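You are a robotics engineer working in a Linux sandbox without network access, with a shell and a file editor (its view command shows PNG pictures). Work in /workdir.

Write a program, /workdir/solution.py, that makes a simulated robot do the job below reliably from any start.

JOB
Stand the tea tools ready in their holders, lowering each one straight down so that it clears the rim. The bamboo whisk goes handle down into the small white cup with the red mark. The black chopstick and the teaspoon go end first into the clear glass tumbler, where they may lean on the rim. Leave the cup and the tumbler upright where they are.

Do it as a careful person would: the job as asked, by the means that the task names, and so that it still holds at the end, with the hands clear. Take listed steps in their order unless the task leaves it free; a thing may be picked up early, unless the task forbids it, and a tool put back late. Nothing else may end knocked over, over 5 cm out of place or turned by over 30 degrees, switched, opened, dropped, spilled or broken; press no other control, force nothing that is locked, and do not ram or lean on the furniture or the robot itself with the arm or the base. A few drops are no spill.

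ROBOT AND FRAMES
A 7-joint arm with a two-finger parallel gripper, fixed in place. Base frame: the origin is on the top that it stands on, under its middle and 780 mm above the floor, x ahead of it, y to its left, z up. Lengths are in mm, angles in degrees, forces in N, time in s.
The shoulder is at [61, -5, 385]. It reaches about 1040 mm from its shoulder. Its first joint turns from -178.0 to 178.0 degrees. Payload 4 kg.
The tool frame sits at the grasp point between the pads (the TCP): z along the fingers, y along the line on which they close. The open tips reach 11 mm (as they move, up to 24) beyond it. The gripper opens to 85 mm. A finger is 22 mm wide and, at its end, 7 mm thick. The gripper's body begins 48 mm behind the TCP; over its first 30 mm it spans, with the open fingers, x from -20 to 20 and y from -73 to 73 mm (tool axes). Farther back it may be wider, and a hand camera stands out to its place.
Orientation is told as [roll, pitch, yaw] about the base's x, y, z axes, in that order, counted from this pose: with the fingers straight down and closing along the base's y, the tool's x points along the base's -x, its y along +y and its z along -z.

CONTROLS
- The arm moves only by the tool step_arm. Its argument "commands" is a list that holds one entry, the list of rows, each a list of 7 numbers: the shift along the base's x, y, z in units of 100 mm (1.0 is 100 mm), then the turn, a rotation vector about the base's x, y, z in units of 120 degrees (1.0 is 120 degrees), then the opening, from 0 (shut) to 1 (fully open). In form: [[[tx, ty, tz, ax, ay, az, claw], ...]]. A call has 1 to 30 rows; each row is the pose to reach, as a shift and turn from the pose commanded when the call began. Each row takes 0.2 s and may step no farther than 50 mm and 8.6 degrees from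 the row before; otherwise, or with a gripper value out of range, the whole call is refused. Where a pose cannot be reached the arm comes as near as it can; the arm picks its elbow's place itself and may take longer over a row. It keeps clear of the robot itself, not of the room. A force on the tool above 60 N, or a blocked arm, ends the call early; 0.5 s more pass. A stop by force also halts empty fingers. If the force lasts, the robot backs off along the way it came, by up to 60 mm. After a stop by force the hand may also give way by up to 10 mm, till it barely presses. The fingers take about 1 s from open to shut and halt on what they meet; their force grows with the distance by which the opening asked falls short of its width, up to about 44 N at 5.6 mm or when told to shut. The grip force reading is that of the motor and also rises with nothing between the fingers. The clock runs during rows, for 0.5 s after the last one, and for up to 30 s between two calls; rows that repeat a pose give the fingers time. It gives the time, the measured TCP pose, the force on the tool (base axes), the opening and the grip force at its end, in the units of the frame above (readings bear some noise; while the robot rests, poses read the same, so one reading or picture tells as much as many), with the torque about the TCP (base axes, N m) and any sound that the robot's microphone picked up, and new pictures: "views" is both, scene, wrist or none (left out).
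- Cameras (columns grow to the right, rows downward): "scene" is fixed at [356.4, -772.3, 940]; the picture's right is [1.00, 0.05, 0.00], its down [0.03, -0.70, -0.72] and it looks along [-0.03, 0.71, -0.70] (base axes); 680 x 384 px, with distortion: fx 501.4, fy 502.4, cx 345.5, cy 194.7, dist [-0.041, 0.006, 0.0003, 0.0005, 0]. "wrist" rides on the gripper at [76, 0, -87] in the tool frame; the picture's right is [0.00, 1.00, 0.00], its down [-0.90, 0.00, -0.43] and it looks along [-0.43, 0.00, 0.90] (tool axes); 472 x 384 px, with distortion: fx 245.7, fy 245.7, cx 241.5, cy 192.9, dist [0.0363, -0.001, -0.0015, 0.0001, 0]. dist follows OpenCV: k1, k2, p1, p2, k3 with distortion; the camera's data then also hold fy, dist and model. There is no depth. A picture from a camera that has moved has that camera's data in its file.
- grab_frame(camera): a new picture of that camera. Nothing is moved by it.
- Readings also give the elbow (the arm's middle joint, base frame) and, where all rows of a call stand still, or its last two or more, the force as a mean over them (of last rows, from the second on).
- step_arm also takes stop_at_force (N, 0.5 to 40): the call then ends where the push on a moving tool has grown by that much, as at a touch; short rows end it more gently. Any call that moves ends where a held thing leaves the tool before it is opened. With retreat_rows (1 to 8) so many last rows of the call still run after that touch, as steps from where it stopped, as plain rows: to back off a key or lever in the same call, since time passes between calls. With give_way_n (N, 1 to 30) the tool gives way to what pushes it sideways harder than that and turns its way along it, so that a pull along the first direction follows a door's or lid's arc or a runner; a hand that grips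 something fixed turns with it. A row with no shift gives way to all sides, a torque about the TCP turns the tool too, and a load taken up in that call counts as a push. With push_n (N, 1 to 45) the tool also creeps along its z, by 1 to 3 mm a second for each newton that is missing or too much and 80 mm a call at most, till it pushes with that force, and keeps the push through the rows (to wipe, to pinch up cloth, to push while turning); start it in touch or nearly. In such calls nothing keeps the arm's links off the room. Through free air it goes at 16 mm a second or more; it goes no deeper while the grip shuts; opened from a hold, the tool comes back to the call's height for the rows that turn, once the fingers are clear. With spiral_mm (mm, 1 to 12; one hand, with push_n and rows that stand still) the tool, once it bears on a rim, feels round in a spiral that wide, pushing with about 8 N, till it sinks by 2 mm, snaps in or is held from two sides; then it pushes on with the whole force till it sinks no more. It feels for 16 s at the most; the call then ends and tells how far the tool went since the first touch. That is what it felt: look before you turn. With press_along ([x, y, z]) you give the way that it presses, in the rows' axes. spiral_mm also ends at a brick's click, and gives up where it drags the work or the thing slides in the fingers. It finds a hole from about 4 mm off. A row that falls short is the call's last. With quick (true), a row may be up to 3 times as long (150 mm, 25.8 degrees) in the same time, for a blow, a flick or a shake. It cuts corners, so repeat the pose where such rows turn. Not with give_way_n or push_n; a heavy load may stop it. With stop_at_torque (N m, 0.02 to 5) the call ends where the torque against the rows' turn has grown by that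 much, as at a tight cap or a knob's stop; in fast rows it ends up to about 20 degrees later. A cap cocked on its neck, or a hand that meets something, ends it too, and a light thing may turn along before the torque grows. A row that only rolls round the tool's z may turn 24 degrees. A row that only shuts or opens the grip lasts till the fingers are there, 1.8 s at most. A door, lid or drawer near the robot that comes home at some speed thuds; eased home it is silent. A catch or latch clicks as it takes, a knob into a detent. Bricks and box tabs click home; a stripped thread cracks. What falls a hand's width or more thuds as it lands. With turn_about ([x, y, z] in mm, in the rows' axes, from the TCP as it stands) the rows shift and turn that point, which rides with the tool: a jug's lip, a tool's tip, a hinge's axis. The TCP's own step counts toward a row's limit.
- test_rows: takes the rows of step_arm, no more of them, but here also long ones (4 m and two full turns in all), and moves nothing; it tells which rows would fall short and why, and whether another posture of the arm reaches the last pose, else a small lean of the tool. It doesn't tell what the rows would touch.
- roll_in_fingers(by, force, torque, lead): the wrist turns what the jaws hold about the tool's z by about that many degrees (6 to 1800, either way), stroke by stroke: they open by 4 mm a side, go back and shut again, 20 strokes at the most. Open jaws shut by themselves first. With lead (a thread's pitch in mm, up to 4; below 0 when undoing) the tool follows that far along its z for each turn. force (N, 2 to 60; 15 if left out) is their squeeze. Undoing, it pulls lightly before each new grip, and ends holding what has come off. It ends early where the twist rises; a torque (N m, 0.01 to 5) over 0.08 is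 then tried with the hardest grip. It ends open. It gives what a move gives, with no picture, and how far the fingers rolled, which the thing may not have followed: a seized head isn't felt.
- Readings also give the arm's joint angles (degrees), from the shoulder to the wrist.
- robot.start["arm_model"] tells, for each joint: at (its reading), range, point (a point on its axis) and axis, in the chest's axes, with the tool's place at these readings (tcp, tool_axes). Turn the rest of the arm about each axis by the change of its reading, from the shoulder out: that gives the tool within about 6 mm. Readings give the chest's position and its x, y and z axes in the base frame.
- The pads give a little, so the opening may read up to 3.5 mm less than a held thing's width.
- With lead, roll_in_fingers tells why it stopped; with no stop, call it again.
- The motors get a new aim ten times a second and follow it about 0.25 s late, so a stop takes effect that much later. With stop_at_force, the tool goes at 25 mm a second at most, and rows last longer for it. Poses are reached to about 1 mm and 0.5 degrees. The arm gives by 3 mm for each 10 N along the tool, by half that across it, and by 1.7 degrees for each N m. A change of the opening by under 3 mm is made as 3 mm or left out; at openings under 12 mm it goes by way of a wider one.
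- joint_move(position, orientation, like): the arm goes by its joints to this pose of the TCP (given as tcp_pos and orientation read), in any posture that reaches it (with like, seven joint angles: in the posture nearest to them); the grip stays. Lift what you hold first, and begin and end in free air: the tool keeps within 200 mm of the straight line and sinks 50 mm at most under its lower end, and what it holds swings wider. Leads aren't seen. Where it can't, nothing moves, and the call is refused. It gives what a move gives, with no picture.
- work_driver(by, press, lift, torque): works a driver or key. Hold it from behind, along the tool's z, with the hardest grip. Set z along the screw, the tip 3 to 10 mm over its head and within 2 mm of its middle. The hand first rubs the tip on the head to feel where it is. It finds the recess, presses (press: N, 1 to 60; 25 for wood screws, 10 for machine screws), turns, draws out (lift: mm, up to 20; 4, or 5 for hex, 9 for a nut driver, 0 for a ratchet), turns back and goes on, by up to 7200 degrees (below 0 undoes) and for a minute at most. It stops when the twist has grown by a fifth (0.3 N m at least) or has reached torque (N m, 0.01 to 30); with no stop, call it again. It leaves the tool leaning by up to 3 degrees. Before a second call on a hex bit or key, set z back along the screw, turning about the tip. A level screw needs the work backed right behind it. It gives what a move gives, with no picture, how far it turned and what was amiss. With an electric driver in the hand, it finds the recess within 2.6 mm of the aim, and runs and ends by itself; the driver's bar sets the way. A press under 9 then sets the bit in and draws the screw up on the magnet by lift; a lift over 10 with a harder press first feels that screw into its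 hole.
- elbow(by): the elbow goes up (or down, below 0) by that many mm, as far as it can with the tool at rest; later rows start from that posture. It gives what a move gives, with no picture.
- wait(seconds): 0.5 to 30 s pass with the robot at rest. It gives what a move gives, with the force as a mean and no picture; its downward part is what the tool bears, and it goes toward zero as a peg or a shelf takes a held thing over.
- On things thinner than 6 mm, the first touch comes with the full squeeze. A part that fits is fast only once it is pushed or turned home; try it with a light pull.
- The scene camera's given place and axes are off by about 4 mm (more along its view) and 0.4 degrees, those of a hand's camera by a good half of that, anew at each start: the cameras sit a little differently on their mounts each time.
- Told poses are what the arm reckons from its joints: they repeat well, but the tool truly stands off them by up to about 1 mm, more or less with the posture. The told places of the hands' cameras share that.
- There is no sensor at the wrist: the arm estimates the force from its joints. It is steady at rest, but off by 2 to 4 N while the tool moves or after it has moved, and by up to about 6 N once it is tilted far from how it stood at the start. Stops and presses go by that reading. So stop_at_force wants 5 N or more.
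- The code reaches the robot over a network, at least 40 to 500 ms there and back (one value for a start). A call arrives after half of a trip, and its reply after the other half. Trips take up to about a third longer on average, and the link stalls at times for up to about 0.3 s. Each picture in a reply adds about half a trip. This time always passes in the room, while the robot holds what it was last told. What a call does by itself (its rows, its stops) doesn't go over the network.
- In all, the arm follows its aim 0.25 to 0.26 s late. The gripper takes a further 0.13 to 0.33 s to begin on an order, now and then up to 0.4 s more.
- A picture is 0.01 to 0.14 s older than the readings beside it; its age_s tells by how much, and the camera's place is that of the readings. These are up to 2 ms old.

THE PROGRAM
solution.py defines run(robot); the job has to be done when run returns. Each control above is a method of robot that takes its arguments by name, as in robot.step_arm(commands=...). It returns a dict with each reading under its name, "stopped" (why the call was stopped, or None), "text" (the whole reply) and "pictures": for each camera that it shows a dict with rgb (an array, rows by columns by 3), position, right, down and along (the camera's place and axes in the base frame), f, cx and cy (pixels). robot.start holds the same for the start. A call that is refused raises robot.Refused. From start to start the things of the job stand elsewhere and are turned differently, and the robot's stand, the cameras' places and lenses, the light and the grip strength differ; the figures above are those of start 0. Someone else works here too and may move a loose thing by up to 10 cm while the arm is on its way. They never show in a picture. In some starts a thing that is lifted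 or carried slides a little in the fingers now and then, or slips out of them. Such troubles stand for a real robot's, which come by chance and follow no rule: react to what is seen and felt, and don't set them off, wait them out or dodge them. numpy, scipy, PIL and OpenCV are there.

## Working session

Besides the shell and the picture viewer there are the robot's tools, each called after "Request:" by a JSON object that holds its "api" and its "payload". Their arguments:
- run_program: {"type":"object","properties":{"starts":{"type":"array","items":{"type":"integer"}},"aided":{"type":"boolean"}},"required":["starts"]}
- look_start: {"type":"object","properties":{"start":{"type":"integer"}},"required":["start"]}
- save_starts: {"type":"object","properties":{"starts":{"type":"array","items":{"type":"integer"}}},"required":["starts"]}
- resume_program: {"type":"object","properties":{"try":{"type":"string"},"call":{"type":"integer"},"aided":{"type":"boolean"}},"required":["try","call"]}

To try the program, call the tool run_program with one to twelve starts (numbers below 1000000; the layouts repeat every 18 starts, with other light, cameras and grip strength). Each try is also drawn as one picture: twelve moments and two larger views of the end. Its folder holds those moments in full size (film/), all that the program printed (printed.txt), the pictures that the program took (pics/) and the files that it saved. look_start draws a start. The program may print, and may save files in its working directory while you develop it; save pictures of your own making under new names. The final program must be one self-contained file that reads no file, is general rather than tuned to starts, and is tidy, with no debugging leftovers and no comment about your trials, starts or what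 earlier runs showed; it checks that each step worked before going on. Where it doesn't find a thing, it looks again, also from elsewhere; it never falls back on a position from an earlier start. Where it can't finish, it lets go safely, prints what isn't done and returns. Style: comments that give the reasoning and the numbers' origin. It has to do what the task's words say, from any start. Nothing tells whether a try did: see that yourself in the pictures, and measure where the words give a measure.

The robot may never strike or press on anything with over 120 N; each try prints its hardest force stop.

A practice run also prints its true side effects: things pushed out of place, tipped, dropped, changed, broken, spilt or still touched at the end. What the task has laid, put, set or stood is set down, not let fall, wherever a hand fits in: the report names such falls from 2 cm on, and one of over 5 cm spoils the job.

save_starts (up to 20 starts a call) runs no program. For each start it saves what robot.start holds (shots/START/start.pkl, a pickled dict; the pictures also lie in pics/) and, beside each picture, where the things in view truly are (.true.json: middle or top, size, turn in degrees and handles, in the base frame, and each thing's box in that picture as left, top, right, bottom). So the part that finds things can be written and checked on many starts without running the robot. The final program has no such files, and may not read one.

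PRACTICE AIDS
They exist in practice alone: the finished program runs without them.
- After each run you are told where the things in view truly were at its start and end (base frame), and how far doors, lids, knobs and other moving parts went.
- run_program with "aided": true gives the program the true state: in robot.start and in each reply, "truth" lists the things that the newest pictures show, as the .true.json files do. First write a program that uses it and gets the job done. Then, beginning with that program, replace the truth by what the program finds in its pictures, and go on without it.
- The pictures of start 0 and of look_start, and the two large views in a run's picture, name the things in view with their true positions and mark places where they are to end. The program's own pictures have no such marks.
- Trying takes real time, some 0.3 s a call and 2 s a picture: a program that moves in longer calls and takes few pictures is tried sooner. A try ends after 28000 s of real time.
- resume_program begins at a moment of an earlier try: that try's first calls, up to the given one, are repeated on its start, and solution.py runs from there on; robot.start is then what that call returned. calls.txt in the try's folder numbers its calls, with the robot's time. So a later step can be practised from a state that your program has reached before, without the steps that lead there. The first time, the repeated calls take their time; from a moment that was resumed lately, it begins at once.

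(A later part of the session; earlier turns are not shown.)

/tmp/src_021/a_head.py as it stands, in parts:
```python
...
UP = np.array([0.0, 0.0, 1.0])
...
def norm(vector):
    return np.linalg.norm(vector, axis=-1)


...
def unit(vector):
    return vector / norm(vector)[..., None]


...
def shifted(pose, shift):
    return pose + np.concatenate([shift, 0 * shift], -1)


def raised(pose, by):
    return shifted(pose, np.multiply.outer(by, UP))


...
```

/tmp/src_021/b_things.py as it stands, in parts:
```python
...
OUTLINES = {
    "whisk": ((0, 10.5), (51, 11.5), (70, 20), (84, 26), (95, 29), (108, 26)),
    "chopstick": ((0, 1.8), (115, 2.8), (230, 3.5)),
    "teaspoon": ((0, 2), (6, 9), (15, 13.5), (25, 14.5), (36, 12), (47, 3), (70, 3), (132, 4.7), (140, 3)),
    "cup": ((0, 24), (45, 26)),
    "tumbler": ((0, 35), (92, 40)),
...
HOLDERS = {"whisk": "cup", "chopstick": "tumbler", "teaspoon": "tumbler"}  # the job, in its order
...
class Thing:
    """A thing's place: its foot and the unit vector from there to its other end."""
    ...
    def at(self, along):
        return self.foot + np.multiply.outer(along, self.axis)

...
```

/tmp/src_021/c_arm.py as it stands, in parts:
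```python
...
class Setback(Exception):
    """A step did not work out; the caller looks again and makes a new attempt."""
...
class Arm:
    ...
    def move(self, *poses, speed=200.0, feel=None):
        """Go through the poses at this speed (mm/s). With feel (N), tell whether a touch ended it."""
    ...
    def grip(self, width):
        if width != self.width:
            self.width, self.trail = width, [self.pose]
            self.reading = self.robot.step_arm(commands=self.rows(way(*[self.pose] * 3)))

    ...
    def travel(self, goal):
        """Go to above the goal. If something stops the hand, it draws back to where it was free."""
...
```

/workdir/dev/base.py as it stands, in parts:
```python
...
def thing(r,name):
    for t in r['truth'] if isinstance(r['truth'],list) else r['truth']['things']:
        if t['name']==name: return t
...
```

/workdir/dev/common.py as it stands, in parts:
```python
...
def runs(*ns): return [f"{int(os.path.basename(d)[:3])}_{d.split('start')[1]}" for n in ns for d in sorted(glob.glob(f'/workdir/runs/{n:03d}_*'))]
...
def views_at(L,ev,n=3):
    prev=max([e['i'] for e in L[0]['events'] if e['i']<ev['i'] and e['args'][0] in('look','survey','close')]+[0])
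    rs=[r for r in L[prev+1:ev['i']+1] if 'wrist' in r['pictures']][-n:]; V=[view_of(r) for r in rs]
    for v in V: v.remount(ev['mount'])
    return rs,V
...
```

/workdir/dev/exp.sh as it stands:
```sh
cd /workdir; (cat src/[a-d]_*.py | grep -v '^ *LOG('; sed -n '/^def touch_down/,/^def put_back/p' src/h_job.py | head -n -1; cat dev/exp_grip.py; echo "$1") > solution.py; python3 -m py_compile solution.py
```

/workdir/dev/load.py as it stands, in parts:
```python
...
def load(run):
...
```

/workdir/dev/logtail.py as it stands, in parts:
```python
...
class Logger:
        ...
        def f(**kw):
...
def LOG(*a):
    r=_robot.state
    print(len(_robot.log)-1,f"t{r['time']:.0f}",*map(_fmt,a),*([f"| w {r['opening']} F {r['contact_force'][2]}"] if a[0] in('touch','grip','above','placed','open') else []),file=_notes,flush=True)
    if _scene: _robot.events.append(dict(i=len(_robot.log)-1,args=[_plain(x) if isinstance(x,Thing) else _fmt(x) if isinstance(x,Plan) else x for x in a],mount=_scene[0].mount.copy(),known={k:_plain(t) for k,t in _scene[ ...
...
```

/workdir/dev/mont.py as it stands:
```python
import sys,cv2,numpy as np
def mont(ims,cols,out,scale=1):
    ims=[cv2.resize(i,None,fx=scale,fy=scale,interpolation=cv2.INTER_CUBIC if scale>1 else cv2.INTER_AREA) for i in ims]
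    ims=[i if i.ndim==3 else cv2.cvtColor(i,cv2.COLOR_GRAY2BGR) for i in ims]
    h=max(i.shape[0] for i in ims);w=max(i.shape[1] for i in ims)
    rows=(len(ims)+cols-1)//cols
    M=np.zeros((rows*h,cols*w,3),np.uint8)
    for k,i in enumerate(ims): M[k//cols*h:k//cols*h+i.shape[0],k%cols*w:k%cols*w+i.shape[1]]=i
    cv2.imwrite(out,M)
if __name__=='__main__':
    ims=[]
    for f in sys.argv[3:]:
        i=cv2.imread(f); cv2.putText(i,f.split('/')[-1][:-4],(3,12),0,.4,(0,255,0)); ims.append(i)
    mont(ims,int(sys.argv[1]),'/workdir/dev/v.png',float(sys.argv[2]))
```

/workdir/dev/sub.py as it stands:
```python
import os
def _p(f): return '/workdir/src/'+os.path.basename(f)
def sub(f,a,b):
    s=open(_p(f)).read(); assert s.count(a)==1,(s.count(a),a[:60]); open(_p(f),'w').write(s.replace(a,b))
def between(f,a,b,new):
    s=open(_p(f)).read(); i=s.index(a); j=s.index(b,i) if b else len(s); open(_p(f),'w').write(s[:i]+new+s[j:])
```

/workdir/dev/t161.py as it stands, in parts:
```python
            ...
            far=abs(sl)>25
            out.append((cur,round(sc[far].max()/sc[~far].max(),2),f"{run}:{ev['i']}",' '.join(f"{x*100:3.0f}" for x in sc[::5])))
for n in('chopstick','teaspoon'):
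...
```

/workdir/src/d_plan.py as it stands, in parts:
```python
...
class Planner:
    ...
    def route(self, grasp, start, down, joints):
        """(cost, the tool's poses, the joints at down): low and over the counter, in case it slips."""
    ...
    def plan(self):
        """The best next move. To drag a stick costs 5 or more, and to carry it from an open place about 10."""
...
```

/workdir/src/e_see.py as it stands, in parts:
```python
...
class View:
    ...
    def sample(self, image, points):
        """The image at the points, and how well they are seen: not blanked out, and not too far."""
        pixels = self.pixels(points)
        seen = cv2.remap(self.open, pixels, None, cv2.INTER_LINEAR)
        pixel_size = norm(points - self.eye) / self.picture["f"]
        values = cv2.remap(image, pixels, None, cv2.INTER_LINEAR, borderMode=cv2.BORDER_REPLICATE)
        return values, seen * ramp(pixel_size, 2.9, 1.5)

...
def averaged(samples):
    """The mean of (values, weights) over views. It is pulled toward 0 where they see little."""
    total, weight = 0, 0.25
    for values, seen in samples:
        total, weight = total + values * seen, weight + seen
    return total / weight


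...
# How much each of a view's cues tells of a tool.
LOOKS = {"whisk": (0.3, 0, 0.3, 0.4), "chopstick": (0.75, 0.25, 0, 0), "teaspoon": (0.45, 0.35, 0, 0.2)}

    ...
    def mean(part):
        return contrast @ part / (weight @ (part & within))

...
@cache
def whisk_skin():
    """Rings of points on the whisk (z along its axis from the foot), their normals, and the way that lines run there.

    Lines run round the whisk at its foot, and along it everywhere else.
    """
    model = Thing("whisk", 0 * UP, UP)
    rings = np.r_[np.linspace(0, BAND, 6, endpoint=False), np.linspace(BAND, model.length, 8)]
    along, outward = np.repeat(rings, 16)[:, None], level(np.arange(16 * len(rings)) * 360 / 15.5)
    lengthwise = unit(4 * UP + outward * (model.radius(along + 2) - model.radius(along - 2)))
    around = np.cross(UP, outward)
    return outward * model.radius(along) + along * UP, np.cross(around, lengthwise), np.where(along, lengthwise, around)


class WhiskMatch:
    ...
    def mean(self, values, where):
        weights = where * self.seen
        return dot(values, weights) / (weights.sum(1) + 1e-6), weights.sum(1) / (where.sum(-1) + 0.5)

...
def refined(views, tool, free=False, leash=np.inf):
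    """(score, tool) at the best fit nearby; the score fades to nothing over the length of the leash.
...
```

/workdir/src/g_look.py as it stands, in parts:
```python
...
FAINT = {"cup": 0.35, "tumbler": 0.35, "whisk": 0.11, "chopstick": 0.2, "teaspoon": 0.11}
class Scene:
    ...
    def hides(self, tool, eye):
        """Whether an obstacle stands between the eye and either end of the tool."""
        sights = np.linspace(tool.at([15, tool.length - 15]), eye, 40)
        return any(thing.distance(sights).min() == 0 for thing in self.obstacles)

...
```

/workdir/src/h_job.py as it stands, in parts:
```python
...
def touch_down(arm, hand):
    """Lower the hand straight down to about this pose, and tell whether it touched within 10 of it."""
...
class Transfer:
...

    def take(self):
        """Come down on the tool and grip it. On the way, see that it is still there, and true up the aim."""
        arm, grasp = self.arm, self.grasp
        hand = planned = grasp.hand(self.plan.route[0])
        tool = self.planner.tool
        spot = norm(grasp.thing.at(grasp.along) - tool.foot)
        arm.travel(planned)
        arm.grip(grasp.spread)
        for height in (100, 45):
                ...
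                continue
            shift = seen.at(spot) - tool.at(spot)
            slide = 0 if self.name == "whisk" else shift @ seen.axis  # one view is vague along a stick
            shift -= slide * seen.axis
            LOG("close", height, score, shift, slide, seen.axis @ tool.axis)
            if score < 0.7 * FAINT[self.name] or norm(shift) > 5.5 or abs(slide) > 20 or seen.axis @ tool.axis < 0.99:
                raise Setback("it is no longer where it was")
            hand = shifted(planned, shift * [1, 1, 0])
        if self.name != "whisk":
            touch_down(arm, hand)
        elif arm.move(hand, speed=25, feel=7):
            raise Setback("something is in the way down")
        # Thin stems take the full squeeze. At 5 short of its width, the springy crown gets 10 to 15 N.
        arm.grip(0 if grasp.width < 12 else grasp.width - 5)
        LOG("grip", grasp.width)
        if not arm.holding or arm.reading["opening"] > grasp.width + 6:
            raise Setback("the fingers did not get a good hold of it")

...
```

```bash
cd /workdir && python3 - <<'E'
import sys; sys.path.insert(0,'dev')
from sub import *
between('e_see.py','def stick_scores(','    def mean(part):','''def stick_contrast(views, name, feet, directions, along, margin):
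    """How much a stick stands out from what is on both sides of it at points along it, and how well they are seen."""
    radius = np.interp(along, *np.transpose(OUTLINES[name]))
    inner = np.clip(radius - margin, 0, 7)  # the edge of a spoon's bowl may mirror the wood
    centres = feet[:, None] + along[:, None] * directions[:, None]
    samples = []
    for view in views:
        side, image = unit(np.cross(directions[:, None], centres - view.eye)), view.cues @ np.float32(LOOKS[name])
        (left, right, far_left, far_right), seen = zip(*(
            view.sample(image, centres + side * sign * out[:, None])
            for out in (inner, radius + margin) for sign in (1, -1)))
        samples.append((np.minimum(left - far_left, right - far_right), np.min(seen, 0)))
    return averaged(samples), sum(seen for _, seen in samples)


def stick_scores(views, name, feet, directions, margin):
    """How well a stick shows all along, and ends where it should."""
    model = Thing(name, 0 * UP, UP)
    along = np.arange(-26, model.length + 30, 4)
    within = (along > 0) & (along < model.length)
    contrast, seen = stick_contrast(views, name, feet, directions, along, margin)
    # Thick parts count more, which tells a chopstick's ends apart.
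    weight = np.minimum(model.radius(along), 6) * np.minimum(seen + 0.15, 1)
    contrast = contrast * weight * np.where(within, 1, -1)

''')
E
cat > dev/t162.py <<'E'
from common import *
out=[]; H=int(sys.argv[1])
for run in runs(*map(int,sys.argv[2:])):
    L=load(run)
    for ev in L[0]['events']:
        a=ev['args']
        if a[0]=='look' and a[1] in HOLDERS: cur=a[1]
        if a[0]=='plan': plan=a[1]
        if a[0]=='close' and cur=='chopstick' and a[1]==H:
            rs,V=views_at(L,ev,1); th=Thing(*ev['known'][cur]); s,f=refined(V,th,leash=150); f=replace(f,foot=f.at((th.foot-f.foot)@f.axis))
            al=np.arange(-60,291,5); c,w=stick_contrast(V,cur,f.foot[None],f.axis[None],al,2.5)
            print(f"{run:>8}:{ev['i']}",f"{s:.2f}",''.join(('|' if x in(0,235) else '')+(' ' if q<.5 else '.' if v<.05 else str(min(9,int(v*10+.5)))) for x,v,q in zip(al,c[0],w[0])),plan[9:52])
E
cd dev; export OMP_NUM_THREADS=1 OPENBLAS_NUM_THREADS=1; python3 t162.py 45 31 32 33 
```

```text
  31_216:105 0.44      .......|665555566666666777875421121...   434666 6666   |..           flip 0 along 134 hand [-135.   30.    0.] t
  31_217:105 0.48      .......|56555555666656667777654333344312234455556566675|..           flip 0 along 134 hand [-135.   30.    0.] t
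  31_219:101 0.44      .......|666666667767676777886432223...2333232235654566.|..           flip 0 along 134 hand [-130.   30.   -0.] t
  31_221:106 0.35           ..|466666666666666666677787642..11......2555234561|.......      flip 0 along 158 hand [-135.   30.   -0.] t
  31_222:103 0.47      .......|466666667777677778886543223.1222211266566665666|.            flip 0 along 134 hand [-142.   30.   -0.] t
  31_223:104 0.00           ..|...........................          ..........|.......      flip 0 along 134 hand [-135.   20.   -0.] t
  31_223:131 0.42   ..........|6666666667777786531..1112.12 32 5666665 6 6 .. |             flip 0 along 122 hand [-139.   30.   -0.] t
  31_226:108 0.55            .|66666666677777875432224568533566655665566666772|.......      flip 0 along 134 hand [-131.   20.   -0.] t
  31_229:103 0.38            1|4554332331.3111235....222123787777777677666666.|......       flip 1 along 134 hand [135.  30.   0.] to [
  31_229:134 0.38        .....|434444444446.1....1.23333336211112677777777767.|.            flip 1 along 134 hand [135.  20.  -0.] to [
  31_232:109 0.50   ..........|365555556666777778654322345557235555556665556. |             flip 0 along 122 hand [-135.   30.   -0.] t
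  31_233:102 0.50            .|46655666666677765422222457346566666666556566665|...2222      flip 0 along 134 hand [-135.   20.   -0.] t
  32_193:108 0.40           ..|554444333..1.12235....322115777777766666666667.|........     flip 1 along 134 hand [135.  30.  -0.] to [
  32_208:100 0.43      .......|5666666677677777888764322222.12222222224666556.|..           flip 0 along 134 hand [-131.   30.    0.] t
  32_217:104 0.43      .......|...56666666676777776543122        4565666 5 5  |.            flip 0 along 134 hand [-135.   30.   -0.] t
  32_218:110 0.36  ...........|456566666666667776543222.....144322345555555.. |             flip 0 along 122 hand [-135.   30.   -0.] t
  32_220:106 0.37     ........|112212456666666652121258656777776641...11312221|.            flip 0 along 134 hand [78. 30. -0.] to [ 28
  32_220:135 0.30           ..|345666666776521111243333323232121.211422222122.|.....        flip 0 along 134 hand [79. 20. -0.] to [ 28
  33_217:105 0.46      .......|66555556666666667777654332321..1244455556666665|..           flip 0 along 134 hand [-135.   30.   -0.] t
  33_217:135 0.54           ..|66544456677777776543234567536666666565555655666|......       flip 0 along 134 hand [-135.   20.   -0.] t
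  33_224:105 0.59      .......|66666666666555555556378865544556777777667777773|.            flip 1 along 134 hand [-142.   20.   -0.] t
  33_225:108 0.43       ......|55556666666666667778654322321..122213345565556.|.            flip 0 along 134 hand [-135.   30.   -0.] t
  33_227:139 0.47             | ..6666514464331...2234567777766666666666666663|............ flip 1 along 134 hand [-125.   40.   -0.] t
  33_228:103 0.47           ..|66666666666666777777788876554455123333222222361|.......      flip 0 along 158 hand [-132.   30.   -0.] t
  33_230:108 0.46     ........|665555566666666777643112...3555665655555655565 |             flip 0 along 122 hand [-135.   30.   -0.] t
  33_231:102 0.46     ........|56555555666667778886431112..1233344444566776676|.            flip 0 along 134 hand [-135.   30.   -0.] t
  33_235:107 0.43      .......|665555666666666778876432221....133233555666667.|..           flip 0 along 134 hand [-135.   30.    0.] t
  33_239:102 0.34            .|56666655656666666666777775421111.....114442345.|......       flip 0 along 158 hand [-135.   30.   -0.] t
  33_247:103 0.27             |4      2 1.          .321115777777776..........|......       flip 1 along 134 hand [135.  30.  -0.] to [
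  33_247:142 0.44       ..1...|43334343344255444556676..1332126777766566666666|.            flip 1 along 134 hand [135.  20.   0.] to [
```

```bash
cd /workdir/dev && cat > t163.py <<'E'
from common import *
R={}
for run in runs(*map(int,sys.argv[1:])):
    L=load(run)
    for ev in L[0]['events']:
        a=ev['args']
        if a[0]=='look' and a[1] in HOLDERS: cur=a[1]
        if a[0]=='close' and cur!='whisk':
            rs,V=views_at(L,ev,1); th=Thing(*ev['known'][cur])
            for d in (0,-35,35):
                t=replace(th,foot=th.at(d)); s,f=refined(V,t,leash=150); sl=(f.foot-t.foot)@f.axis; f=replace(f,foot=f.at(-sl))
                c,w=stick_contrast(V,cur,f.foot[None],f.axis[None],np.arange(5,f.length,5),2.5); c=c[w>.5]
                v=min(c[:5].mean(),c[-5:].mean()); m=min(c[:5].max(),c[-5:].max())
                R.setdefault((cur,d),[]).append((round(float(v),2),round(float(m),2),round(float(s),2),round(float(sl)),a[1],f"{run}:{ev['i']}"))
for k,l in R.items():
    l=sorted(l,reverse=k[1]!=0); print(k,len(l),'median',l[len(l)//2][:2],'slide seen',sum(abs(x[3])>20 for x in l),*l[:7],sep='\n   ' if 0 else ' ')
E
export OMP_NUM_THREADS=1 OPENBLAS_NUM_THREADS=1; (python3 t163.py 17 18 19 20 > o1.txt 2>&1 &  python3 t163.py 25 26 31 32 33 > o2.txt 2>&1; wait); cat o1.txt o2.txt
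```

```text
/workdir/dev/t163.py:13: RuntimeWarning: Mean of empty slice.
  v=min(c[:5].mean(),c[-5:].mean()); m=min(c[:5].max(),c[-5:].max())
numpy/_core/_methods.py:144: RuntimeWarning: invalid value encountered in scalar divide
  ret = ret.dtype.type(ret / rcount)
Traceback (most recent call last):
  File "/workdir/dev/t163.py", line 13, in <module>
    v=min(c[:5].mean(),c[-5:].mean()); m=min(c[:5].max(),c[-5:].max())
                                             ~~~~~~~~~^^
ValueError: zero-size array to reduction operation maximum which has no identity
('chopstick', 0) 92 median (0.49, 0.52) slide seen 0 (0.0, 0.0, 0.0, 5, 45, '31_223:104') (0.0, 0.0, 0.27, -15, 45, '33_247:103') (0.11, 0.23, 0.29, -2, 45, '26_202:101') (0.14, 0.18, 0.34, 0, 100, '32_208:98') (0.15, 0.24, 0.37, 0, 45, '32_220:106') (0.16, 0.18, 0.36, 0, 100, '26_208:162') (0.16, 0.42, 0.42, -1, 100, '32_220:104')
('chopstick', -35) 92 median (0.0, 0.0) slide seen 48 (0.59, 0.6, 0.44, 18, 45, '25_165:109') (0.55, 0.58, 0.45, 14, 45, '26_183:135') (0.45, 0.59, 0.31, 35, 45, '26_193:101') (0.4, 0.5, 0.39, 0, 45, '31_233:102') (0.39, 0.51, 0.3, 31, 45, '31_229:103') (0.36, 0.52, 0.43, 0, 45, '31_226:108') (0.33, 0.56, 0.41, 33, 45, '26_200:267')
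('chopstick', 35) 92 median (-0.0, 0.0) slide seen 55 (0.49, 0.53, 0.38, -3, 45, '33_230:108') (0.45, 0.64, 0.37, 0, 45, '33_231:102') (0.41, 0.53, 0.44, 1, 45, '31_232:109') (0.39, 0.46, 0.46, -1, 45, '26_206:128') (0.36, 0.47, 0.51, -1, 45, '33_224:105') (0.36, 0.42, 0.39, -2, 45, '31_222:103') (0.34, 0.58, 0.38, -13, 45, '32_217:104')
('teaspoon', 0) 126 median (0.27, 0.43) slide seen 1 (-0.16, -0.0, -0.0, -33, 45, '33_217:182') (-0.09, -0.07, 0.14, -3, 45, '32_217:226') (-0.03, 0.09, 0.14, -4, 45, '31_217:157') (-0.02, 0.04, 0.19, 5, 100, '25_167:161') (-0.01, 0.0, 0.06, -3, 45, '25_167:163') (-0.01, 0.0, 0.14, 6, 45, '31_221:161') (-0.0, 0.0, 0.07, -2, 45, '25_149:152')
('teaspoon', -35) 126 median (-0.0, 0.0) slide seen 107 (0.19, 0.51, 0.3, 30, 100, '31_217:187') (0.12, 0.17, 0.14, -2, 45, '26_208:250') (0.11, 0.18, 0.23, 32, 45, '25_167:214') (0.1, 0.2, 0.2, 33, 45, '25_167:245') (0.09, 0.23, 0.27, 30, 100, '32_218:197') (0.08, 0.42, 0.16, 2, 45, '31_223:230') (0.08, 0.33, 0.11, 2, 100, '31_219:147')
('teaspoon', 35) 126 median (-0.0, 0.0) slide seen 102 (0.23, 0.34, 0.26, 2, 45, '31_223:179') (0.16, 0.28, 0.17, -5, 45, '33_227:256') (0.14, 0.34, 0.2, -35, 100, '31_217:240') (0.08, 0.27, 0.21, 14, 100, '31_223:177') (0.08, 0.18, 0.11, 1, 45, '31_226:159') (0.08, 0.16, 0.12, -26, 100, '31_232:160') (0.07, 0.16, 0.11, -23, 45, '26_208:250')
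```

```bash
cd /workdir && python3 - <<'E'
import sys; sys.path.insert(0,'dev')
from sub import *
sub('e_see.py','''@cache
def whisk_skin():''','''def missing_ends(view, stick):
    """For each end of a stick, whether its last 25 are in view and yet have under a tenth of its usual contrast."""
    along = np.r_[5:30:5, stick.length - 25:stick.length:5]
    contrast, seen = stick_contrast([view], stick.name, stick.foot[None], stick.axis[None], along, 2.5)
    return (contrast - 0.05 * seen).reshape(2, -1).sum(1) < 0


@cache
def whisk_skin():''')
between('h_job.py','    def take(self):','''        if self.name != "whisk":
            touch_down(arm, hand)''','''    def approach(self):
        """The hand's pose for gripping, trued up by looks on the way down that show the tool to be still there.

        Shoved lengthwise, the chopstick would still be caught, but by the wrong spot. So its ends are
        watched too, down to the last height from which the camera takes in both.
        """
        arm, grasp, tool = self.arm, self.grasp, self.planner.tool
        hand = planned = grasp.hand(self.plan.route[0])
        spot, missing = norm(grasp.thing.at(grasp.along) - tool.foot), True
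        arm.travel(planned)
        arm.grip(grasp.spread)
        for height in (100, 45, 20) if self.name == "chopstick" else (100, 45):
            arm.move(raised(hand, height), speed=120)
            view = self.scene.view()
            score, seen = refined([view], tool, leash=150)
            if score < FAINT[self.name] and self.scene.hides(tool, view.eye):
                continue
            shift = seen.at(spot) - tool.at(spot)
            slide = 0 if self.name == "whisk" else shift @ seen.axis  # one view's fit is vague along a stick
            shift -= slide * seen.axis
            moved = norm(shift) > 5.5 or abs(slide) > 20 or seen.axis @ tool.axis < 0.99
            if self.name == "chopstick":
                before, missing = missing, missing_ends(view, replace(seen, foot=seen.at(-slide)))
                moved |= any(missing > before)
            LOG("close", height, score, shift, slide, seen.axis @ tool.axis, str(missing))
            if moved or score < 0.7 * FAINT[self.name]:
                raise Setback("it is no longer where it was")
            hand = shifted(planned, shift * [1, 1, 0])
        return hand

    def take(self):
        """Come down on the tool and grip it."""
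        arm, grasp, hand = self.arm, self.grasp, self.approach()
''')
E
sh dev/build.sh
```

```text
1705 solution.py
```

Request:
{"api": "run_program", "payload": {"starts": [247,103,234,236,237,238,240,241]}}

```text
start 247: the program ran to its end; ended at 520 s after 425 calls; force stops 0; side effects: none; picture: runs/034_start247/film.png
truly, at the start (base frame, mm): bamboo whisk middle [673.0, 214.0, 54.0], turned 53.0 degrees; sake cup top [746.0, 419.0, 5.0], turned -32.0 degrees; teaspoon middle [583.0, 185.0, 7.0], turned 155.0 degrees; tumbler top [469.0, 109.0, 12.0], turned -7.0 degrees; chopstick middle [424.0, 33.0, 4.0], turned -45.0 degrees; tumbler middle [470.0, 109.0, 46.0], turned -7.0 degrees; plastic cup middle [715.0, 317.0, 146.0], turned -135.0 degrees; plastic cup middle [715.0, 317.0, 141.0], turned -135.0 degrees; plastic cup middle [715.0, 317.0, 136.0], turned -135.0 degrees; plastic cup middle [715.0, 317.0, 131.0], turned -135.0 degrees; plastic cup middle [715.0, 317.0, 126.0], turned -135.0 degrees; plastic cup middle [715.0, 317.0, 121.0], turned -135.0 degrees; plastic cup middle [715.0, 317.0, 116.0], turned -135.0 degrees; plastic cup middle [715.0, 317.0, 111.0], turned -135.0 degrees; plastic cup middle [715.0, 317.0, 106.0], turned -135.0 degrees; plastic cup middle [715.0, 317.0, 101.0], turned -135.0 degrees
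truly, at the end (base frame, mm): bamboo whisk middle [746.0, 417.0, 59.0], turned 8.0 degrees; sake cup top [746.0, 419.0, 5.0], turned -32.0 degrees; teaspoon middle [475.0, 98.0, 68.0], turned 114.0 degrees; tumbler top [470.0, 109.0, 12.0], turned -7.0 degrees; chopstick middle [436.0, 82.0, 104.0], turned -148.0 degrees; tumbler middle [470.0, 109.0, 46.0], turned -7.0 degrees; plastic cup middle [715.0, 317.0, 146.0], turned -135.0 degrees; plastic cup middle [715.0, 317.0, 141.0], turned -135.0 degrees; plastic cup middle [715.0, 317.0, 136.0], turned -135.0 degrees; plastic cup middle [715.0, 317.0, 131.0], turned -135.0 degrees; plastic cup middle [715.0, 317.0, 126.0], turned -135.0 degrees; plastic cup middle [715.0, 317.0, 121.0], turned -135.0 degrees; plastic cup middle [715.0, 317.0, 116.0], turned -135.0 degrees; plastic cup middle [715.0, 317.0, 111.0], turned -135.0 degrees; plastic cup middle [715.0, 317.0, 106.0], turned -135.0 degrees; plastic cup middle [715.0, 317.0, 101.0], turned -135.0 degrees
truly, parts that move: kettle lid turns from 0 (shut) to 82 (open) degrees: -0 at the start, -0 to -0 on the way, -0 at the end; kettle switch turns from 0 (shut) to 14 (open) degrees: 0 at the start, 0 to 0 on the way, 0 at the end; kitchen scale tare button slides from 0 (shut) to 2 (open) mm: -0 at the start, -0 to -0 on the way, -0 at the end
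The whisk stands in the cup.
The chopstick stands in the tumbler.
The teaspoon stands in the tumbler.

start 103: the program ran to its end; ended at 503 s after 332 calls; force stops 0; side effects: none; picture: runs/034_start103/film.png
truly, at the start (base frame, mm): bamboo whisk middle [673.0, 214.0, 54.0], turned 53.0 degrees; sake cup top [746.0, 419.0, 5.0], turned -32.0 degrees; teaspoon middle [583.0, 185.0, 7.0], turned 155.0 degrees; tumbler top [470.0, 109.0, 12.0], turned -7.0 degrees; chopstick middle [424.0, 33.0, 4.0], turned -45.0 degrees; plastic cup middle [715.0, 316.0, 146.0], turned -135.0 degrees; plastic cup middle [715.0, 316.0, 141.0], turned -135.0 degrees; plastic cup middle [715.0, 316.0, 136.0], turned -135.0 degrees; plastic cup middle [715.0, 316.0, 131.0], turned -135.0 degrees; plastic cup middle [715.0, 316.0, 126.0], turned -135.0 degrees; tumbler middle [470.0, 109.0, 46.0], turned -7.0 degrees; plastic cup middle [715.0, 316.0, 121.0], turned -135.0 degrees; plastic cup middle [715.0, 316.0, 116.0], turned -135.0 degrees; plastic cup middle [715.0, 316.0, 111.0], turned -135.0 degrees; plastic cup middle [715.0, 316.0, 106.0], turned -135.0 degrees
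truly, at the end (base frame, mm): bamboo whisk middle [744.0, 417.0, 59.0], turned 32.0 degrees; sake cup top [746.0, 419.0, 5.0], turned -32.0 degrees; teaspoon middle [476.0, 98.0, 67.0], turned 118.0 degrees; tumbler top [469.0, 109.0, 12.0], turned -7.0 degrees; chopstick middle [437.0, 81.0, 105.0], turned -147.0 degrees; tumbler middle [469.0, 109.0, 46.0], turned -7.0 degrees; plastic cup middle [715.0, 316.0, 146.0], turned -135.0 degrees; plastic cup middle [715.0, 316.0, 141.0], turned -135.0 degrees; plastic cup middle [715.0, 316.0, 136.0], turned -135.0 degrees; plastic cup middle [715.0, 316.0, 131.0], turned -135.0 degrees; plastic cup middle [715.0, 316.0, 126.0], turned -135.0 degrees; plastic cup middle [715.0, 316.0, 121.0], turned -135.0 degrees; plastic cup middle [715.0, 316.0, 116.0], turned -135.0 degrees; plastic cup middle [715.0, 316.0, 111.0], turned -135.0 degrees; plastic cup middle [715.0, 316.0, 106.0], turned -135.0 degrees; plastic cup middle [715.0, 316.0, 101.0], turned -135.0 degrees
truly, parts that move: kettle lid turns from 0 (shut) to 82 (open) degrees: -0 at the start, -0 to -0 on the way, -0 at the end; kettle switch turns from 0 (shut) to 14 (open) degrees: 0 at the start, 0 to 0 on the way, 0 at the end; kitchen scale tare button slides from 0 (shut) to 2 (open) mm: -0 at the start, -0 to -0 on the way, -0 at the end
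The whisk stands in the cup.
The chopstick stands in the tumbler.
The teaspoon stands in the tumbler.

start 234: the program ran to its end; ended at 775 s after 536 calls; force stops 0; side effects: none; picture: runs/034_start234/film.png
truly, at the start (base frame, mm): bamboo whisk middle [510.0, 42.0, 54.0], turned 111.0 degrees; sake cup top [485.0, 163.0, 5.0], turned 129.0 degrees; teaspoon middle [544.0, -21.0, 7.0], turned -135.0 degrees; tumbler top [370.0, -93.0, 12.0], turned -149.0 degrees; chopstick middle [375.0, 7.0, 4.0], turned -135.0 degrees; steel mixing bowl middle [613.0, -231.0, 49.0], turned -135.0 degrees; tumbler middle [370.0, -93.0, 46.0], turned -149.0 degrees; plastic glove middle [425.0, -438.0, 1.0], its own corners [[390.0, -299.0, 0.0], [272.0, -413.0, 1.0], [446.0, -579.0, 6.0], [580.0, -427.0, 6.0]], 100% lying open; plastic glove middle [419.0, -437.0, 0.0], its own corners [[324.0, -304.0, 0.0], [258.0, -449.0, 1.0], [456.0, -580.0, 0.0], [583.0, -407.0, 0.0]], 100% lying open; plastic glove middle [231.0, -205.0, 2.0], its own corners [[198.0, -88.0, 0.0], [88.0, -180.0, 0.0], [157.0, -305.0, 16.0], [351.0, -233.0, 10.0]], 100% lying open; plastic glove middle [230.0, -217.0, 0.0], its own corners [[176.0, -90.0, 0.0], [84.0, -204.0, 0.0], [162.0, -331.0, 1.0], [365.0, -288.0, 0.0]], 100% lying open; small dish middle [669.0, 3.0, 12.0], turned -65.0 degrees; small dish middle [734.0, -61.0, 12.0], turned -135.0 degrees
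truly, at the end (base frame, mm): bamboo whisk middle [483.0, 167.0, 59.0], turned 86.0 degrees; sake cup top [485.0, 163.0, 5.0], turned 129.0 degrees; teaspoon middle [384.0, -94.0, 66.0], turned -178.0 degrees; tumbler top [370.0, -93.0, 12.0], turned -149.0 degrees; chopstick middle [338.0, -68.0, 104.0], turned -31.0 degrees; tumbler middle [370.0, -93.0, 46.0], turned -149.0 degrees; plastic cup middle [609.0, 210.0, 146.0], turned -135.0 degrees; plastic cup middle [609.0, 210.0, 141.0], turned -135.0 degrees; plastic cup middle [609.0, 210.0, 136.0], turned -135.0 degrees; plastic cup middle [609.0, 210.0, 131.0], turned -135.0 degrees; plastic cup middle [609.0, 210.0, 126.0], turned -135.0 degrees; small cup middle [485.0, 163.0, 23.0], turned 129.0 degrees; plastic cup middle [609.0, 210.0, 121.0], turned -135.0 degrees; plastic cup middle [609.0, 210.0, 116.0], turned -135.0 degrees; small dish middle [669.0, 3.0, 12.0], turned -65.0 degrees; plastic cup middle [609.0, 210.0, 111.0], turned -135.0 degrees
truly, parts that move: kettle lid turns from 0 (shut) to 82 (open) degrees: -0 at the start, -0 to -0 on the way, -0 at the end; kettle switch turns from 0 (shut) to 14 (open) degrees: 0 at the start, 0 to 0 on the way, 0 at the end
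The chopstick needs another attempt: it is no longer where it was.
The chopstick needs another attempt: the move ended early (stopped in row 6: the held thing left the tool; the commanded pose is now the measured one).
The teaspoon needs another attempt: the move ended early (stopped in row 5: the held thing left the tool; the commanded pose is now the measured one).
The teaspoon needs another attempt: the move ended early (stopped in row 3: the held thing left the tool; the commanded pose is now the measured one).
The whisk stands in the cup.
The chopstick stands in the tumbler.
The teaspoon stands in the tumbler.

start 236: the program ran to its end; ended at 1110 s after 766 calls; force stops 0; side effects: none; picture: runs/034_start236/film.png
truly, at the start (base frame, mm): bamboo whisk middle [512.0, 68.0, 54.0], turned 44.0 degrees; sake cup top [833.0, 115.0, 5.0], turned -12.0 degrees; teaspoon middle [457.0, -29.0, 7.0], turned 170.0 degrees; chopstick middle [339.0, -28.0, 4.0], turned -135.0 degrees; plastic cup middle [574.0, 175.0, 146.0], turned -135.0 degrees; plastic cup middle [574.0, 175.0, 141.0], turned -135.0 degrees; plastic cup middle [574.0, 175.0, 136.0], turned -135.0 degrees; plastic cup middle [574.0, 175.0, 131.0], turned -135.0 degrees; plastic cup middle [574.0, 175.0, 126.0], turned -135.0 degrees; plastic cup middle [574.0, 175.0, 121.0], turned -135.0 degrees; plastic cup middle [574.0, 175.0, 116.0], turned -135.0 degrees; plastic cup middle [574.0, 175.0, 111.0], turned -135.0 degrees; plastic cup middle [574.0, 175.0, 106.0], turned -135.0 degrees; plastic cup middle [574.0, 175.0, 101.0], turned -135.0 degrees; plastic cup middle [574.0, 175.0, 96.0], turned -135.0 degrees; plastic cup middle [574.0, 175.0, 92.0], turned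 -135.0 degrees
truly, at the end (base frame, mm): bamboo whisk middle [841.0, 113.0, 59.0], turned 86.0 degrees; sake cup top [833.0, 115.0, 5.0], turned -12.0 degrees; teaspoon middle [376.0, -110.0, 68.0], turned -138.0 degrees; tumbler top [371.0, -125.0, 12.0], turned 153.0 degrees; chopstick middle [333.0, -109.0, 103.0], turned -30.0 degrees; tumbler middle [371.0, -125.0, 46.0], turned 153.0 degrees; steel mixing bowl middle [578.0, -266.0, 49.0], turned -135.0 degrees; small dish middle [633.0, -33.0, 12.0], turned -65.0 degrees; plastic glove middle [196.0, -241.0, 2.0], its own corners [[163.0, -123.0, 0.0], [53.0, -215.0, 0.0], [121.0, -340.0, 16.0], [316.0, -269.0, 10.0]], 100% lying open; plastic glove middle [195.0, -252.0, 0.0], its own corners [[141.0, -126.0, 0.0], [49.0, -239.0, 0.0], [126.0, -366.0, 1.0], [329.0, -324.0, 0.0]], 100% lying open; small dish middle [698.0, -96.0, 12.0], turned -135.0 degrees; plastic cup middle [574.0, 175.0, 146.0], turned -135.0 degrees; plastic cup middle [574.0, 175.0, 141.0], turned -135.0 degrees; plastic cup middle [574.0, 175.0, 136.0], turned -135.0 degrees; plastic cup middle [574.0, 175.0, 131.0], turned -135.0 degrees; plastic cup middle [574.0, 175.0, 126.0], turned -135.0 degrees
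truly, parts that move: kettle switch turns from 0 (shut) to 14 (open) degrees: 0 at the start, 0 to 0 on the way, 0 at the end; kettle lid turns from 0 (shut) to 82 (open) degrees: -0 at the start, -0 to -0 on the way, -0 at the end
The whisk needs another attempt: it is no longer where it was.
The whisk needs another attempt: it is no longer where it was.
The whisk needs another attempt: it is no longer where it was.
The whisk needs another attempt: it is no longer where it was.
The whisk needs another attempt: it is no longer where it was.
The whisk stands in the cup.
The chopstick stands in the tumbler.
The teaspoon stands in the tumbler.

start 237: the program ran to its end; ended at 536 s after 372 calls; force stops 0; side effects: none; picture: runs/034_start237/film.png
truly, at the start (base frame, mm): bamboo whisk middle [497.0, 46.0, 54.0], turned 41.0 degrees; sake cup top [738.0, 274.0, 5.0], turned 154.0 degrees; teaspoon middle [474.0, -53.0, 7.0], turned 122.0 degrees; chopstick middle [368.0, 21.0, 4.0], turned -130.0 degrees; plastic cup middle [609.0, 210.0, 146.0], turned -135.0 degrees; plastic cup middle [609.0, 210.0, 141.0], turned -135.0 degrees; plastic cup middle [609.0, 210.0, 136.0], turned -135.0 degrees; plastic cup middle [609.0, 210.0, 131.0], turned -135.0 degrees; plastic cup middle [609.0, 210.0, 126.0], turned -135.0 degrees; plastic cup middle [609.0, 210.0, 121.0], turned -135.0 degrees; small dish middle [669.0, 2.0, 12.0], turned -65.0 degrees; plastic cup middle [609.0, 210.0, 116.0], turned -135.0 degrees; plastic cup middle [609.0, 210.0, 111.0], turned -135.0 degrees; plastic cup middle [609.0, 210.0, 106.0], turned -135.0 degrees; plastic cup middle [609.0, 210.0, 101.0], turned -135.0 degrees; plastic cup middle [609.0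, 210.0, 96.0], turned -135.0 degrees
truly, at the end (base frame, mm): bamboo whisk middle [731.0, 274.0, 59.0], turned -23.0 degrees; sake cup top [738.0, 274.0, 5.0], turned 154.0 degrees; teaspoon middle [409.0, -122.0, 68.0], turned -97.0 degrees; tumbler top [401.0, -134.0, 12.0], turned -163.0 degrees; chopstick middle [365.0, -113.0, 103.0], turned -25.0 degrees; plastic glove middle [231.0, -205.0, 2.0], its own corners [[198.0, -88.0, 0.0], [88.0, -180.0, 0.0], [157.0, -305.0, 16.0], [351.0, -234.0, 10.0]], 100% lying open; plastic glove middle [230.0, -217.0, 0.0], its own corners [[176.0, -90.0, 0.0], [84.0, -204.0, 0.0], [162.0, -331.0, 1.0], [365.0, -288.0, 0.0]], 100% lying open; tumbler middle [401.0, -134.0, 46.0], turned -163.0 degrees; plastic glove middle [419.0, -437.0, 0.0], its own corners [[324.0, -304.0, 0.0], [258.0, -449.0, 1.0], [456.0, -580.0, 0.0], [583.0, -407.0, 0.0]], 100% lying open; plastic glove middle [425.0, -438.0, 1.0], its own corners [[390.0, -299.0, 0.0], [272.0, -413.0, 1.0], [446.0, -579.0, 6.0], [579.0, -427.0, 6.0]], 100% lying open; steel mixing bowl middle [613.0, -231.0, 49.0], turned -135.0 degrees; kitchen scale middle [25.0, -421.0, 9.0], turned -132.0 degrees; kettle lid middle [209.0, -641.0, 215.0], turned to -0.0 degrees (shut 0.0, open 82.0)
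truly, parts that move: kettle lid turns from 0 (shut) to 82 (open) degrees: -0 at the start, -0 to -0 on the way, -0 at the end; kettle switch turns from 0 (shut) to 14 (open) degrees: 0 at the start, 0 to 0 on the way, 0 at the end
The whisk stands in the cup.
The chopstick stands in the tumbler.
The teaspoon stands in the tumbler.

start 238: the program ran to its end; ended at 514 s after 431 calls; force stops 0; side effects: none; picture: runs/034_start238/film.png
truly, at the start (base frame, mm): bamboo whisk middle [382.0, -269.0, 54.0], turned 6.0 degrees; sake cup top [669.0, -316.0, 5.0], turned -93.0 degrees; teaspoon middle [320.0, -400.0, 7.0], turned 180.0 degrees; chopstick middle [133.0, -211.0, 4.0], turned 78.0 degrees; plastic cup middle [529.0, -282.0, 146.0], turned 180.0 degrees; plastic cup middle [529.0, -282.0, 141.0], turned 180.0 degrees; plastic cup middle [529.0, -282.0, 136.0], turned 180.0 degrees; plastic cup middle [529.0, -282.0, 131.0], turned 180.0 degrees; plastic cup middle [529.0, -282.0, 126.0], turned 180.0 degrees; plastic cup middle [529.0, -282.0, 121.0], turned 180.0 degrees; plastic cup middle [529.0, -282.0, 116.0], turned 180.0 degrees; plastic cup middle [529.0, -282.0, 111.0], turned 180.0 degrees; plastic cup middle [529.0, -282.0, 106.0], turned 180.0 degrees; plastic cup middle [529.0, -282.0, 101.0], turned 180.0 degrees; plastic cup middle [529.0, -282.0, 96.0], turned 180.0 degrees; plastic cup middle [529.0, -282.0, 92.0], turned 180.0 degrees
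truly, at the end (base frame, mm): bamboo whisk middle [667.0, -322.0, 59.0], turned 6.0 degrees; sake cup top [669.0, -316.0, 5.0], turned -93.0 degrees; teaspoon middle [288.0, -270.0, 80.0], turned -149.0 degrees; tumbler top [260.0, -286.0, 12.0], turned 174.0 degrees; chopstick middle [240.0, -250.0, 102.0], turned -59.0 degrees; tumbler middle [260.0, -286.0, 46.0], turned 174.0 degrees; plastic cup middle [529.0, -282.0, 146.0], turned 180.0 degrees; plastic cup middle [529.0, -282.0, 141.0], turned 180.0 degrees; plastic cup middle [529.0, -282.0, 136.0], turned 180.0 degrees; plastic cup middle [529.0, -282.0, 131.0], turned 180.0 degrees; plastic cup middle [529.0, -282.0, 126.0], turned 180.0 degrees; plastic cup middle [529.0, -282.0, 121.0], turned 180.0 degrees; plastic cup middle [529.0, -282.0, 116.0], turned 180.0 degrees; plastic cup middle [529.0, -282.0, 111.0], turned 180.0 degrees; plastic cup middle [529.0, -282.0, 106.0], turned 180.0 degrees; plastic cup middle [529.0, -282.0, 101.0], turned 180.0 degrees
The chopstick needs another attempt: the move ended early (stopped in row 6: the held thing left the tool; the commanded pose is now the measured one).
The chopstick needs another attempt: the move ended early (stopped in row 5: the held thing left the tool; the commanded pose is now the measured one).
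The whisk stands in the cup.
The chopstick stands in the tumbler.
The teaspoon stands in the tumbler.

start 240: the program ran to its end; ended at 603 s after 421 calls; force stops 0; side effects: none; picture: runs/034_start240/film.png
truly, at the start (base frame, mm): bamboo whisk middle [479.0, 8.0, 54.0], turned -19.0 degrees; sake cup top [765.0, 174.0, 5.0], turned -88.0 degrees; teaspoon middle [416.0, -74.0, 7.0], turned -42.0 degrees; tumbler top [357.0, -155.0, 12.0], turned -66.0 degrees; chopstick middle [337.0, -2.0, 4.0], turned -142.0 degrees; plastic cup middle [574.0, 175.0, 146.0], turned -135.0 degrees; plastic cup middle [574.0, 175.0, 141.0], turned -135.0 degrees; plastic cup middle [574.0, 175.0, 136.0], turned -135.0 degrees; plastic cup middle [574.0, 175.0, 131.0], turned -135.0 degrees; plastic cup middle [574.0, 175.0, 126.0], turned -135.0 degrees; plastic cup middle [574.0, 175.0, 121.0], turned -135.0 degrees; plastic cup middle [574.0, 175.0, 116.0], turned -135.0 degrees; plastic cup middle [574.0, 175.0, 111.0], turned -135.0 degrees; plastic cup middle [574.0, 175.0, 106.0], turned -135.0 degrees; plastic cup middle [574.0, 175.0, 101.0], turned -135.0 degrees; plastic cup middle [574.0, 175.0, 96.0], turned -135.0 degrees
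truly, at the end (base frame, mm): bamboo whisk middle [766.0, 178.0, 59.0], turned -114.0 degrees; sake cup top [765.0, 174.0, 5.0], turned -88.0 degrees; teaspoon middle [371.0, -159.0, 66.0], turned 151.0 degrees; chopstick middle [317.0, -142.0, 102.0], turned -23.0 degrees; tumbler middle [357.0, -155.0, 46.0], turned -66.0 degrees; steel mixing bowl middle [578.0, -266.0, 49.0], turned -135.0 degrees; plastic glove middle [196.0, -241.0, 2.0], its own corners [[163.0, -123.0, 0.0], [53.0, -215.0, 0.0], [121.0, -340.0, 16.0], [316.0, -269.0, 10.0]], 100% lying open; plastic glove middle [195.0, -252.0, 0.0], its own corners [[141.0, -126.0, 0.0], [49.0, -239.0, 0.0], [126.0, -366.0, 1.0], [329.0, -324.0, 0.0]], 100% lying open; plastic glove middle [383.0, -472.0, 0.0], its own corners [[289.0, -340.0, 0.0], [223.0, -484.0, 1.0], [420.0, -616.0, 0.0], [547.0, -442.0, 0.0]], 100% lying open; plastic glove middle [390.0, -473.0, 1.0], its own corners [[354.0, -334.0, 0.0], [237.0, -449.0, 1.0], [411.0, -615.0, 6.0], [544.0, -462.0, 6.0]], 100% lying open; small dish middle [633.0, -33.0, 12.0], turned -65.0 degrees; small dish middle [698.0, -96.0, 12.0], turned -135.0 degrees
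truly, parts that move: kettle switch turns from 0 (shut) to 14 (open) degrees: 0 at the start, 0 to 0 on the way, 0 at the end; kettle lid turns from 0 (shut) to 82 (open) degrees: -0 at the start, -0 to -0 on the way, -0 at the end
The teaspoon needs another attempt: it is no longer where it was.
The whisk stands in the cup.
The chopstick stands in the tumbler.
The teaspoon stands in the tumbler.

start 241: the program ran to its end; ended at 522 s after 382 calls; force stops 0; side effects: none; picture: runs/034_start241/film.png
truly, at the start (base frame, mm): bamboo whisk middle [526.0, 109.0, 54.0], turned -101.0 degrees; sake cup top [649.0, 310.0, 5.0], turned -45.0 degrees; teaspoon middle [544.0, -21.0, 7.0], turned -135.0 degrees; chopstick middle [375.0, 7.0, 4.0], turned -135.0 degrees; plastic cup middle [609.0, 210.0, 146.0], turned -135.0 degrees; plastic cup middle [609.0, 210.0, 141.0], turned -135.0 degrees; plastic cup middle [609.0, 210.0, 136.0], turned -135.0 degrees; plastic cup middle [609.0, 210.0, 131.0], turned -135.0 degrees; plastic cup middle [609.0, 210.0, 126.0], turned -135.0 degrees; plastic cup middle [609.0, 210.0, 121.0], turned -135.0 degrees; plastic cup middle [609.0, 210.0, 116.0], turned -135.0 degrees; plastic cup middle [609.0, 210.0, 111.0], turned -135.0 degrees; plastic cup middle [609.0, 210.0, 106.0], turned -135.0 degrees; plastic cup middle [609.0, 210.0, 101.0], turned -135.0 degrees; plastic cup middle [609.0, 210.0, 96.0], turned -135.0 degrees; plastic cup middle [609.0, 210.0, 92.0], turned -135.0 degrees
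truly, at the end (base frame, mm): bamboo whisk middle [650.0, 307.0, 59.0], turned -140.0 degrees; sake cup top [649.0, 310.0, 5.0], turned -45.0 degrees; teaspoon middle [402.0, -112.0, 70.0], turned -132.0 degrees; tumbler top [392.0, -127.0, 12.0], turned 73.0 degrees; chopstick middle [355.0, -109.0, 103.0], turned -33.0 degrees; tumbler middle [392.0, -127.0, 46.0], turned 73.0 degrees; plastic glove middle [231.0, -205.0, 2.0], its own corners [[198.0, -88.0, 0.0], [88.0, -180.0, 0.0], [157.0, -305.0, 16.0], [351.0, -234.0, 10.0]], 100% lying open; plastic glove middle [230.0, -217.0, 0.0], its own corners [[176.0, -90.0, 0.0], [84.0, -204.0, 0.0], [162.0, -331.0, 1.0], [365.0, -288.0, 0.0]], 100% lying open; plastic glove middle [419.0, -437.0, 0.0], its own corners [[324.0, -304.0, 0.0], [258.0, -449.0, 1.0], [456.0, -580.0, 0.0], [583.0, -407.0, 0.0]], 100% lying open; steel mixing bowl middle [613.0, -231.0, 49.0], turned -135.0 degrees; plastic glove middle [425.0, -438.0, 1.0], its own corners [[390.0, -299.0, 0.0], [272.0, -413.0, 1.0], [446.0, -579.0, 6.0], [579.0, -427.0, 6.0]], 100% lying open; kitchen scale middle [25.0, -421.0, 9.0], turned -132.0 degrees
truly, parts that move: kettle switch turns from 0 (shut) to 14 (open) degrees: 0 at the start, 0 to 0 on the way, 0 at the end; kettle lid turns from 0 (shut) to 82 (open) degrees: -0 at the start, -0 to -0 on the way, -0 at the end
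The chopstick needs another attempt: it is no longer where it was.
The whisk stands in the cup.
The chopstick stands in the tumbler.
The teaspoon stands in the tumbler.
```

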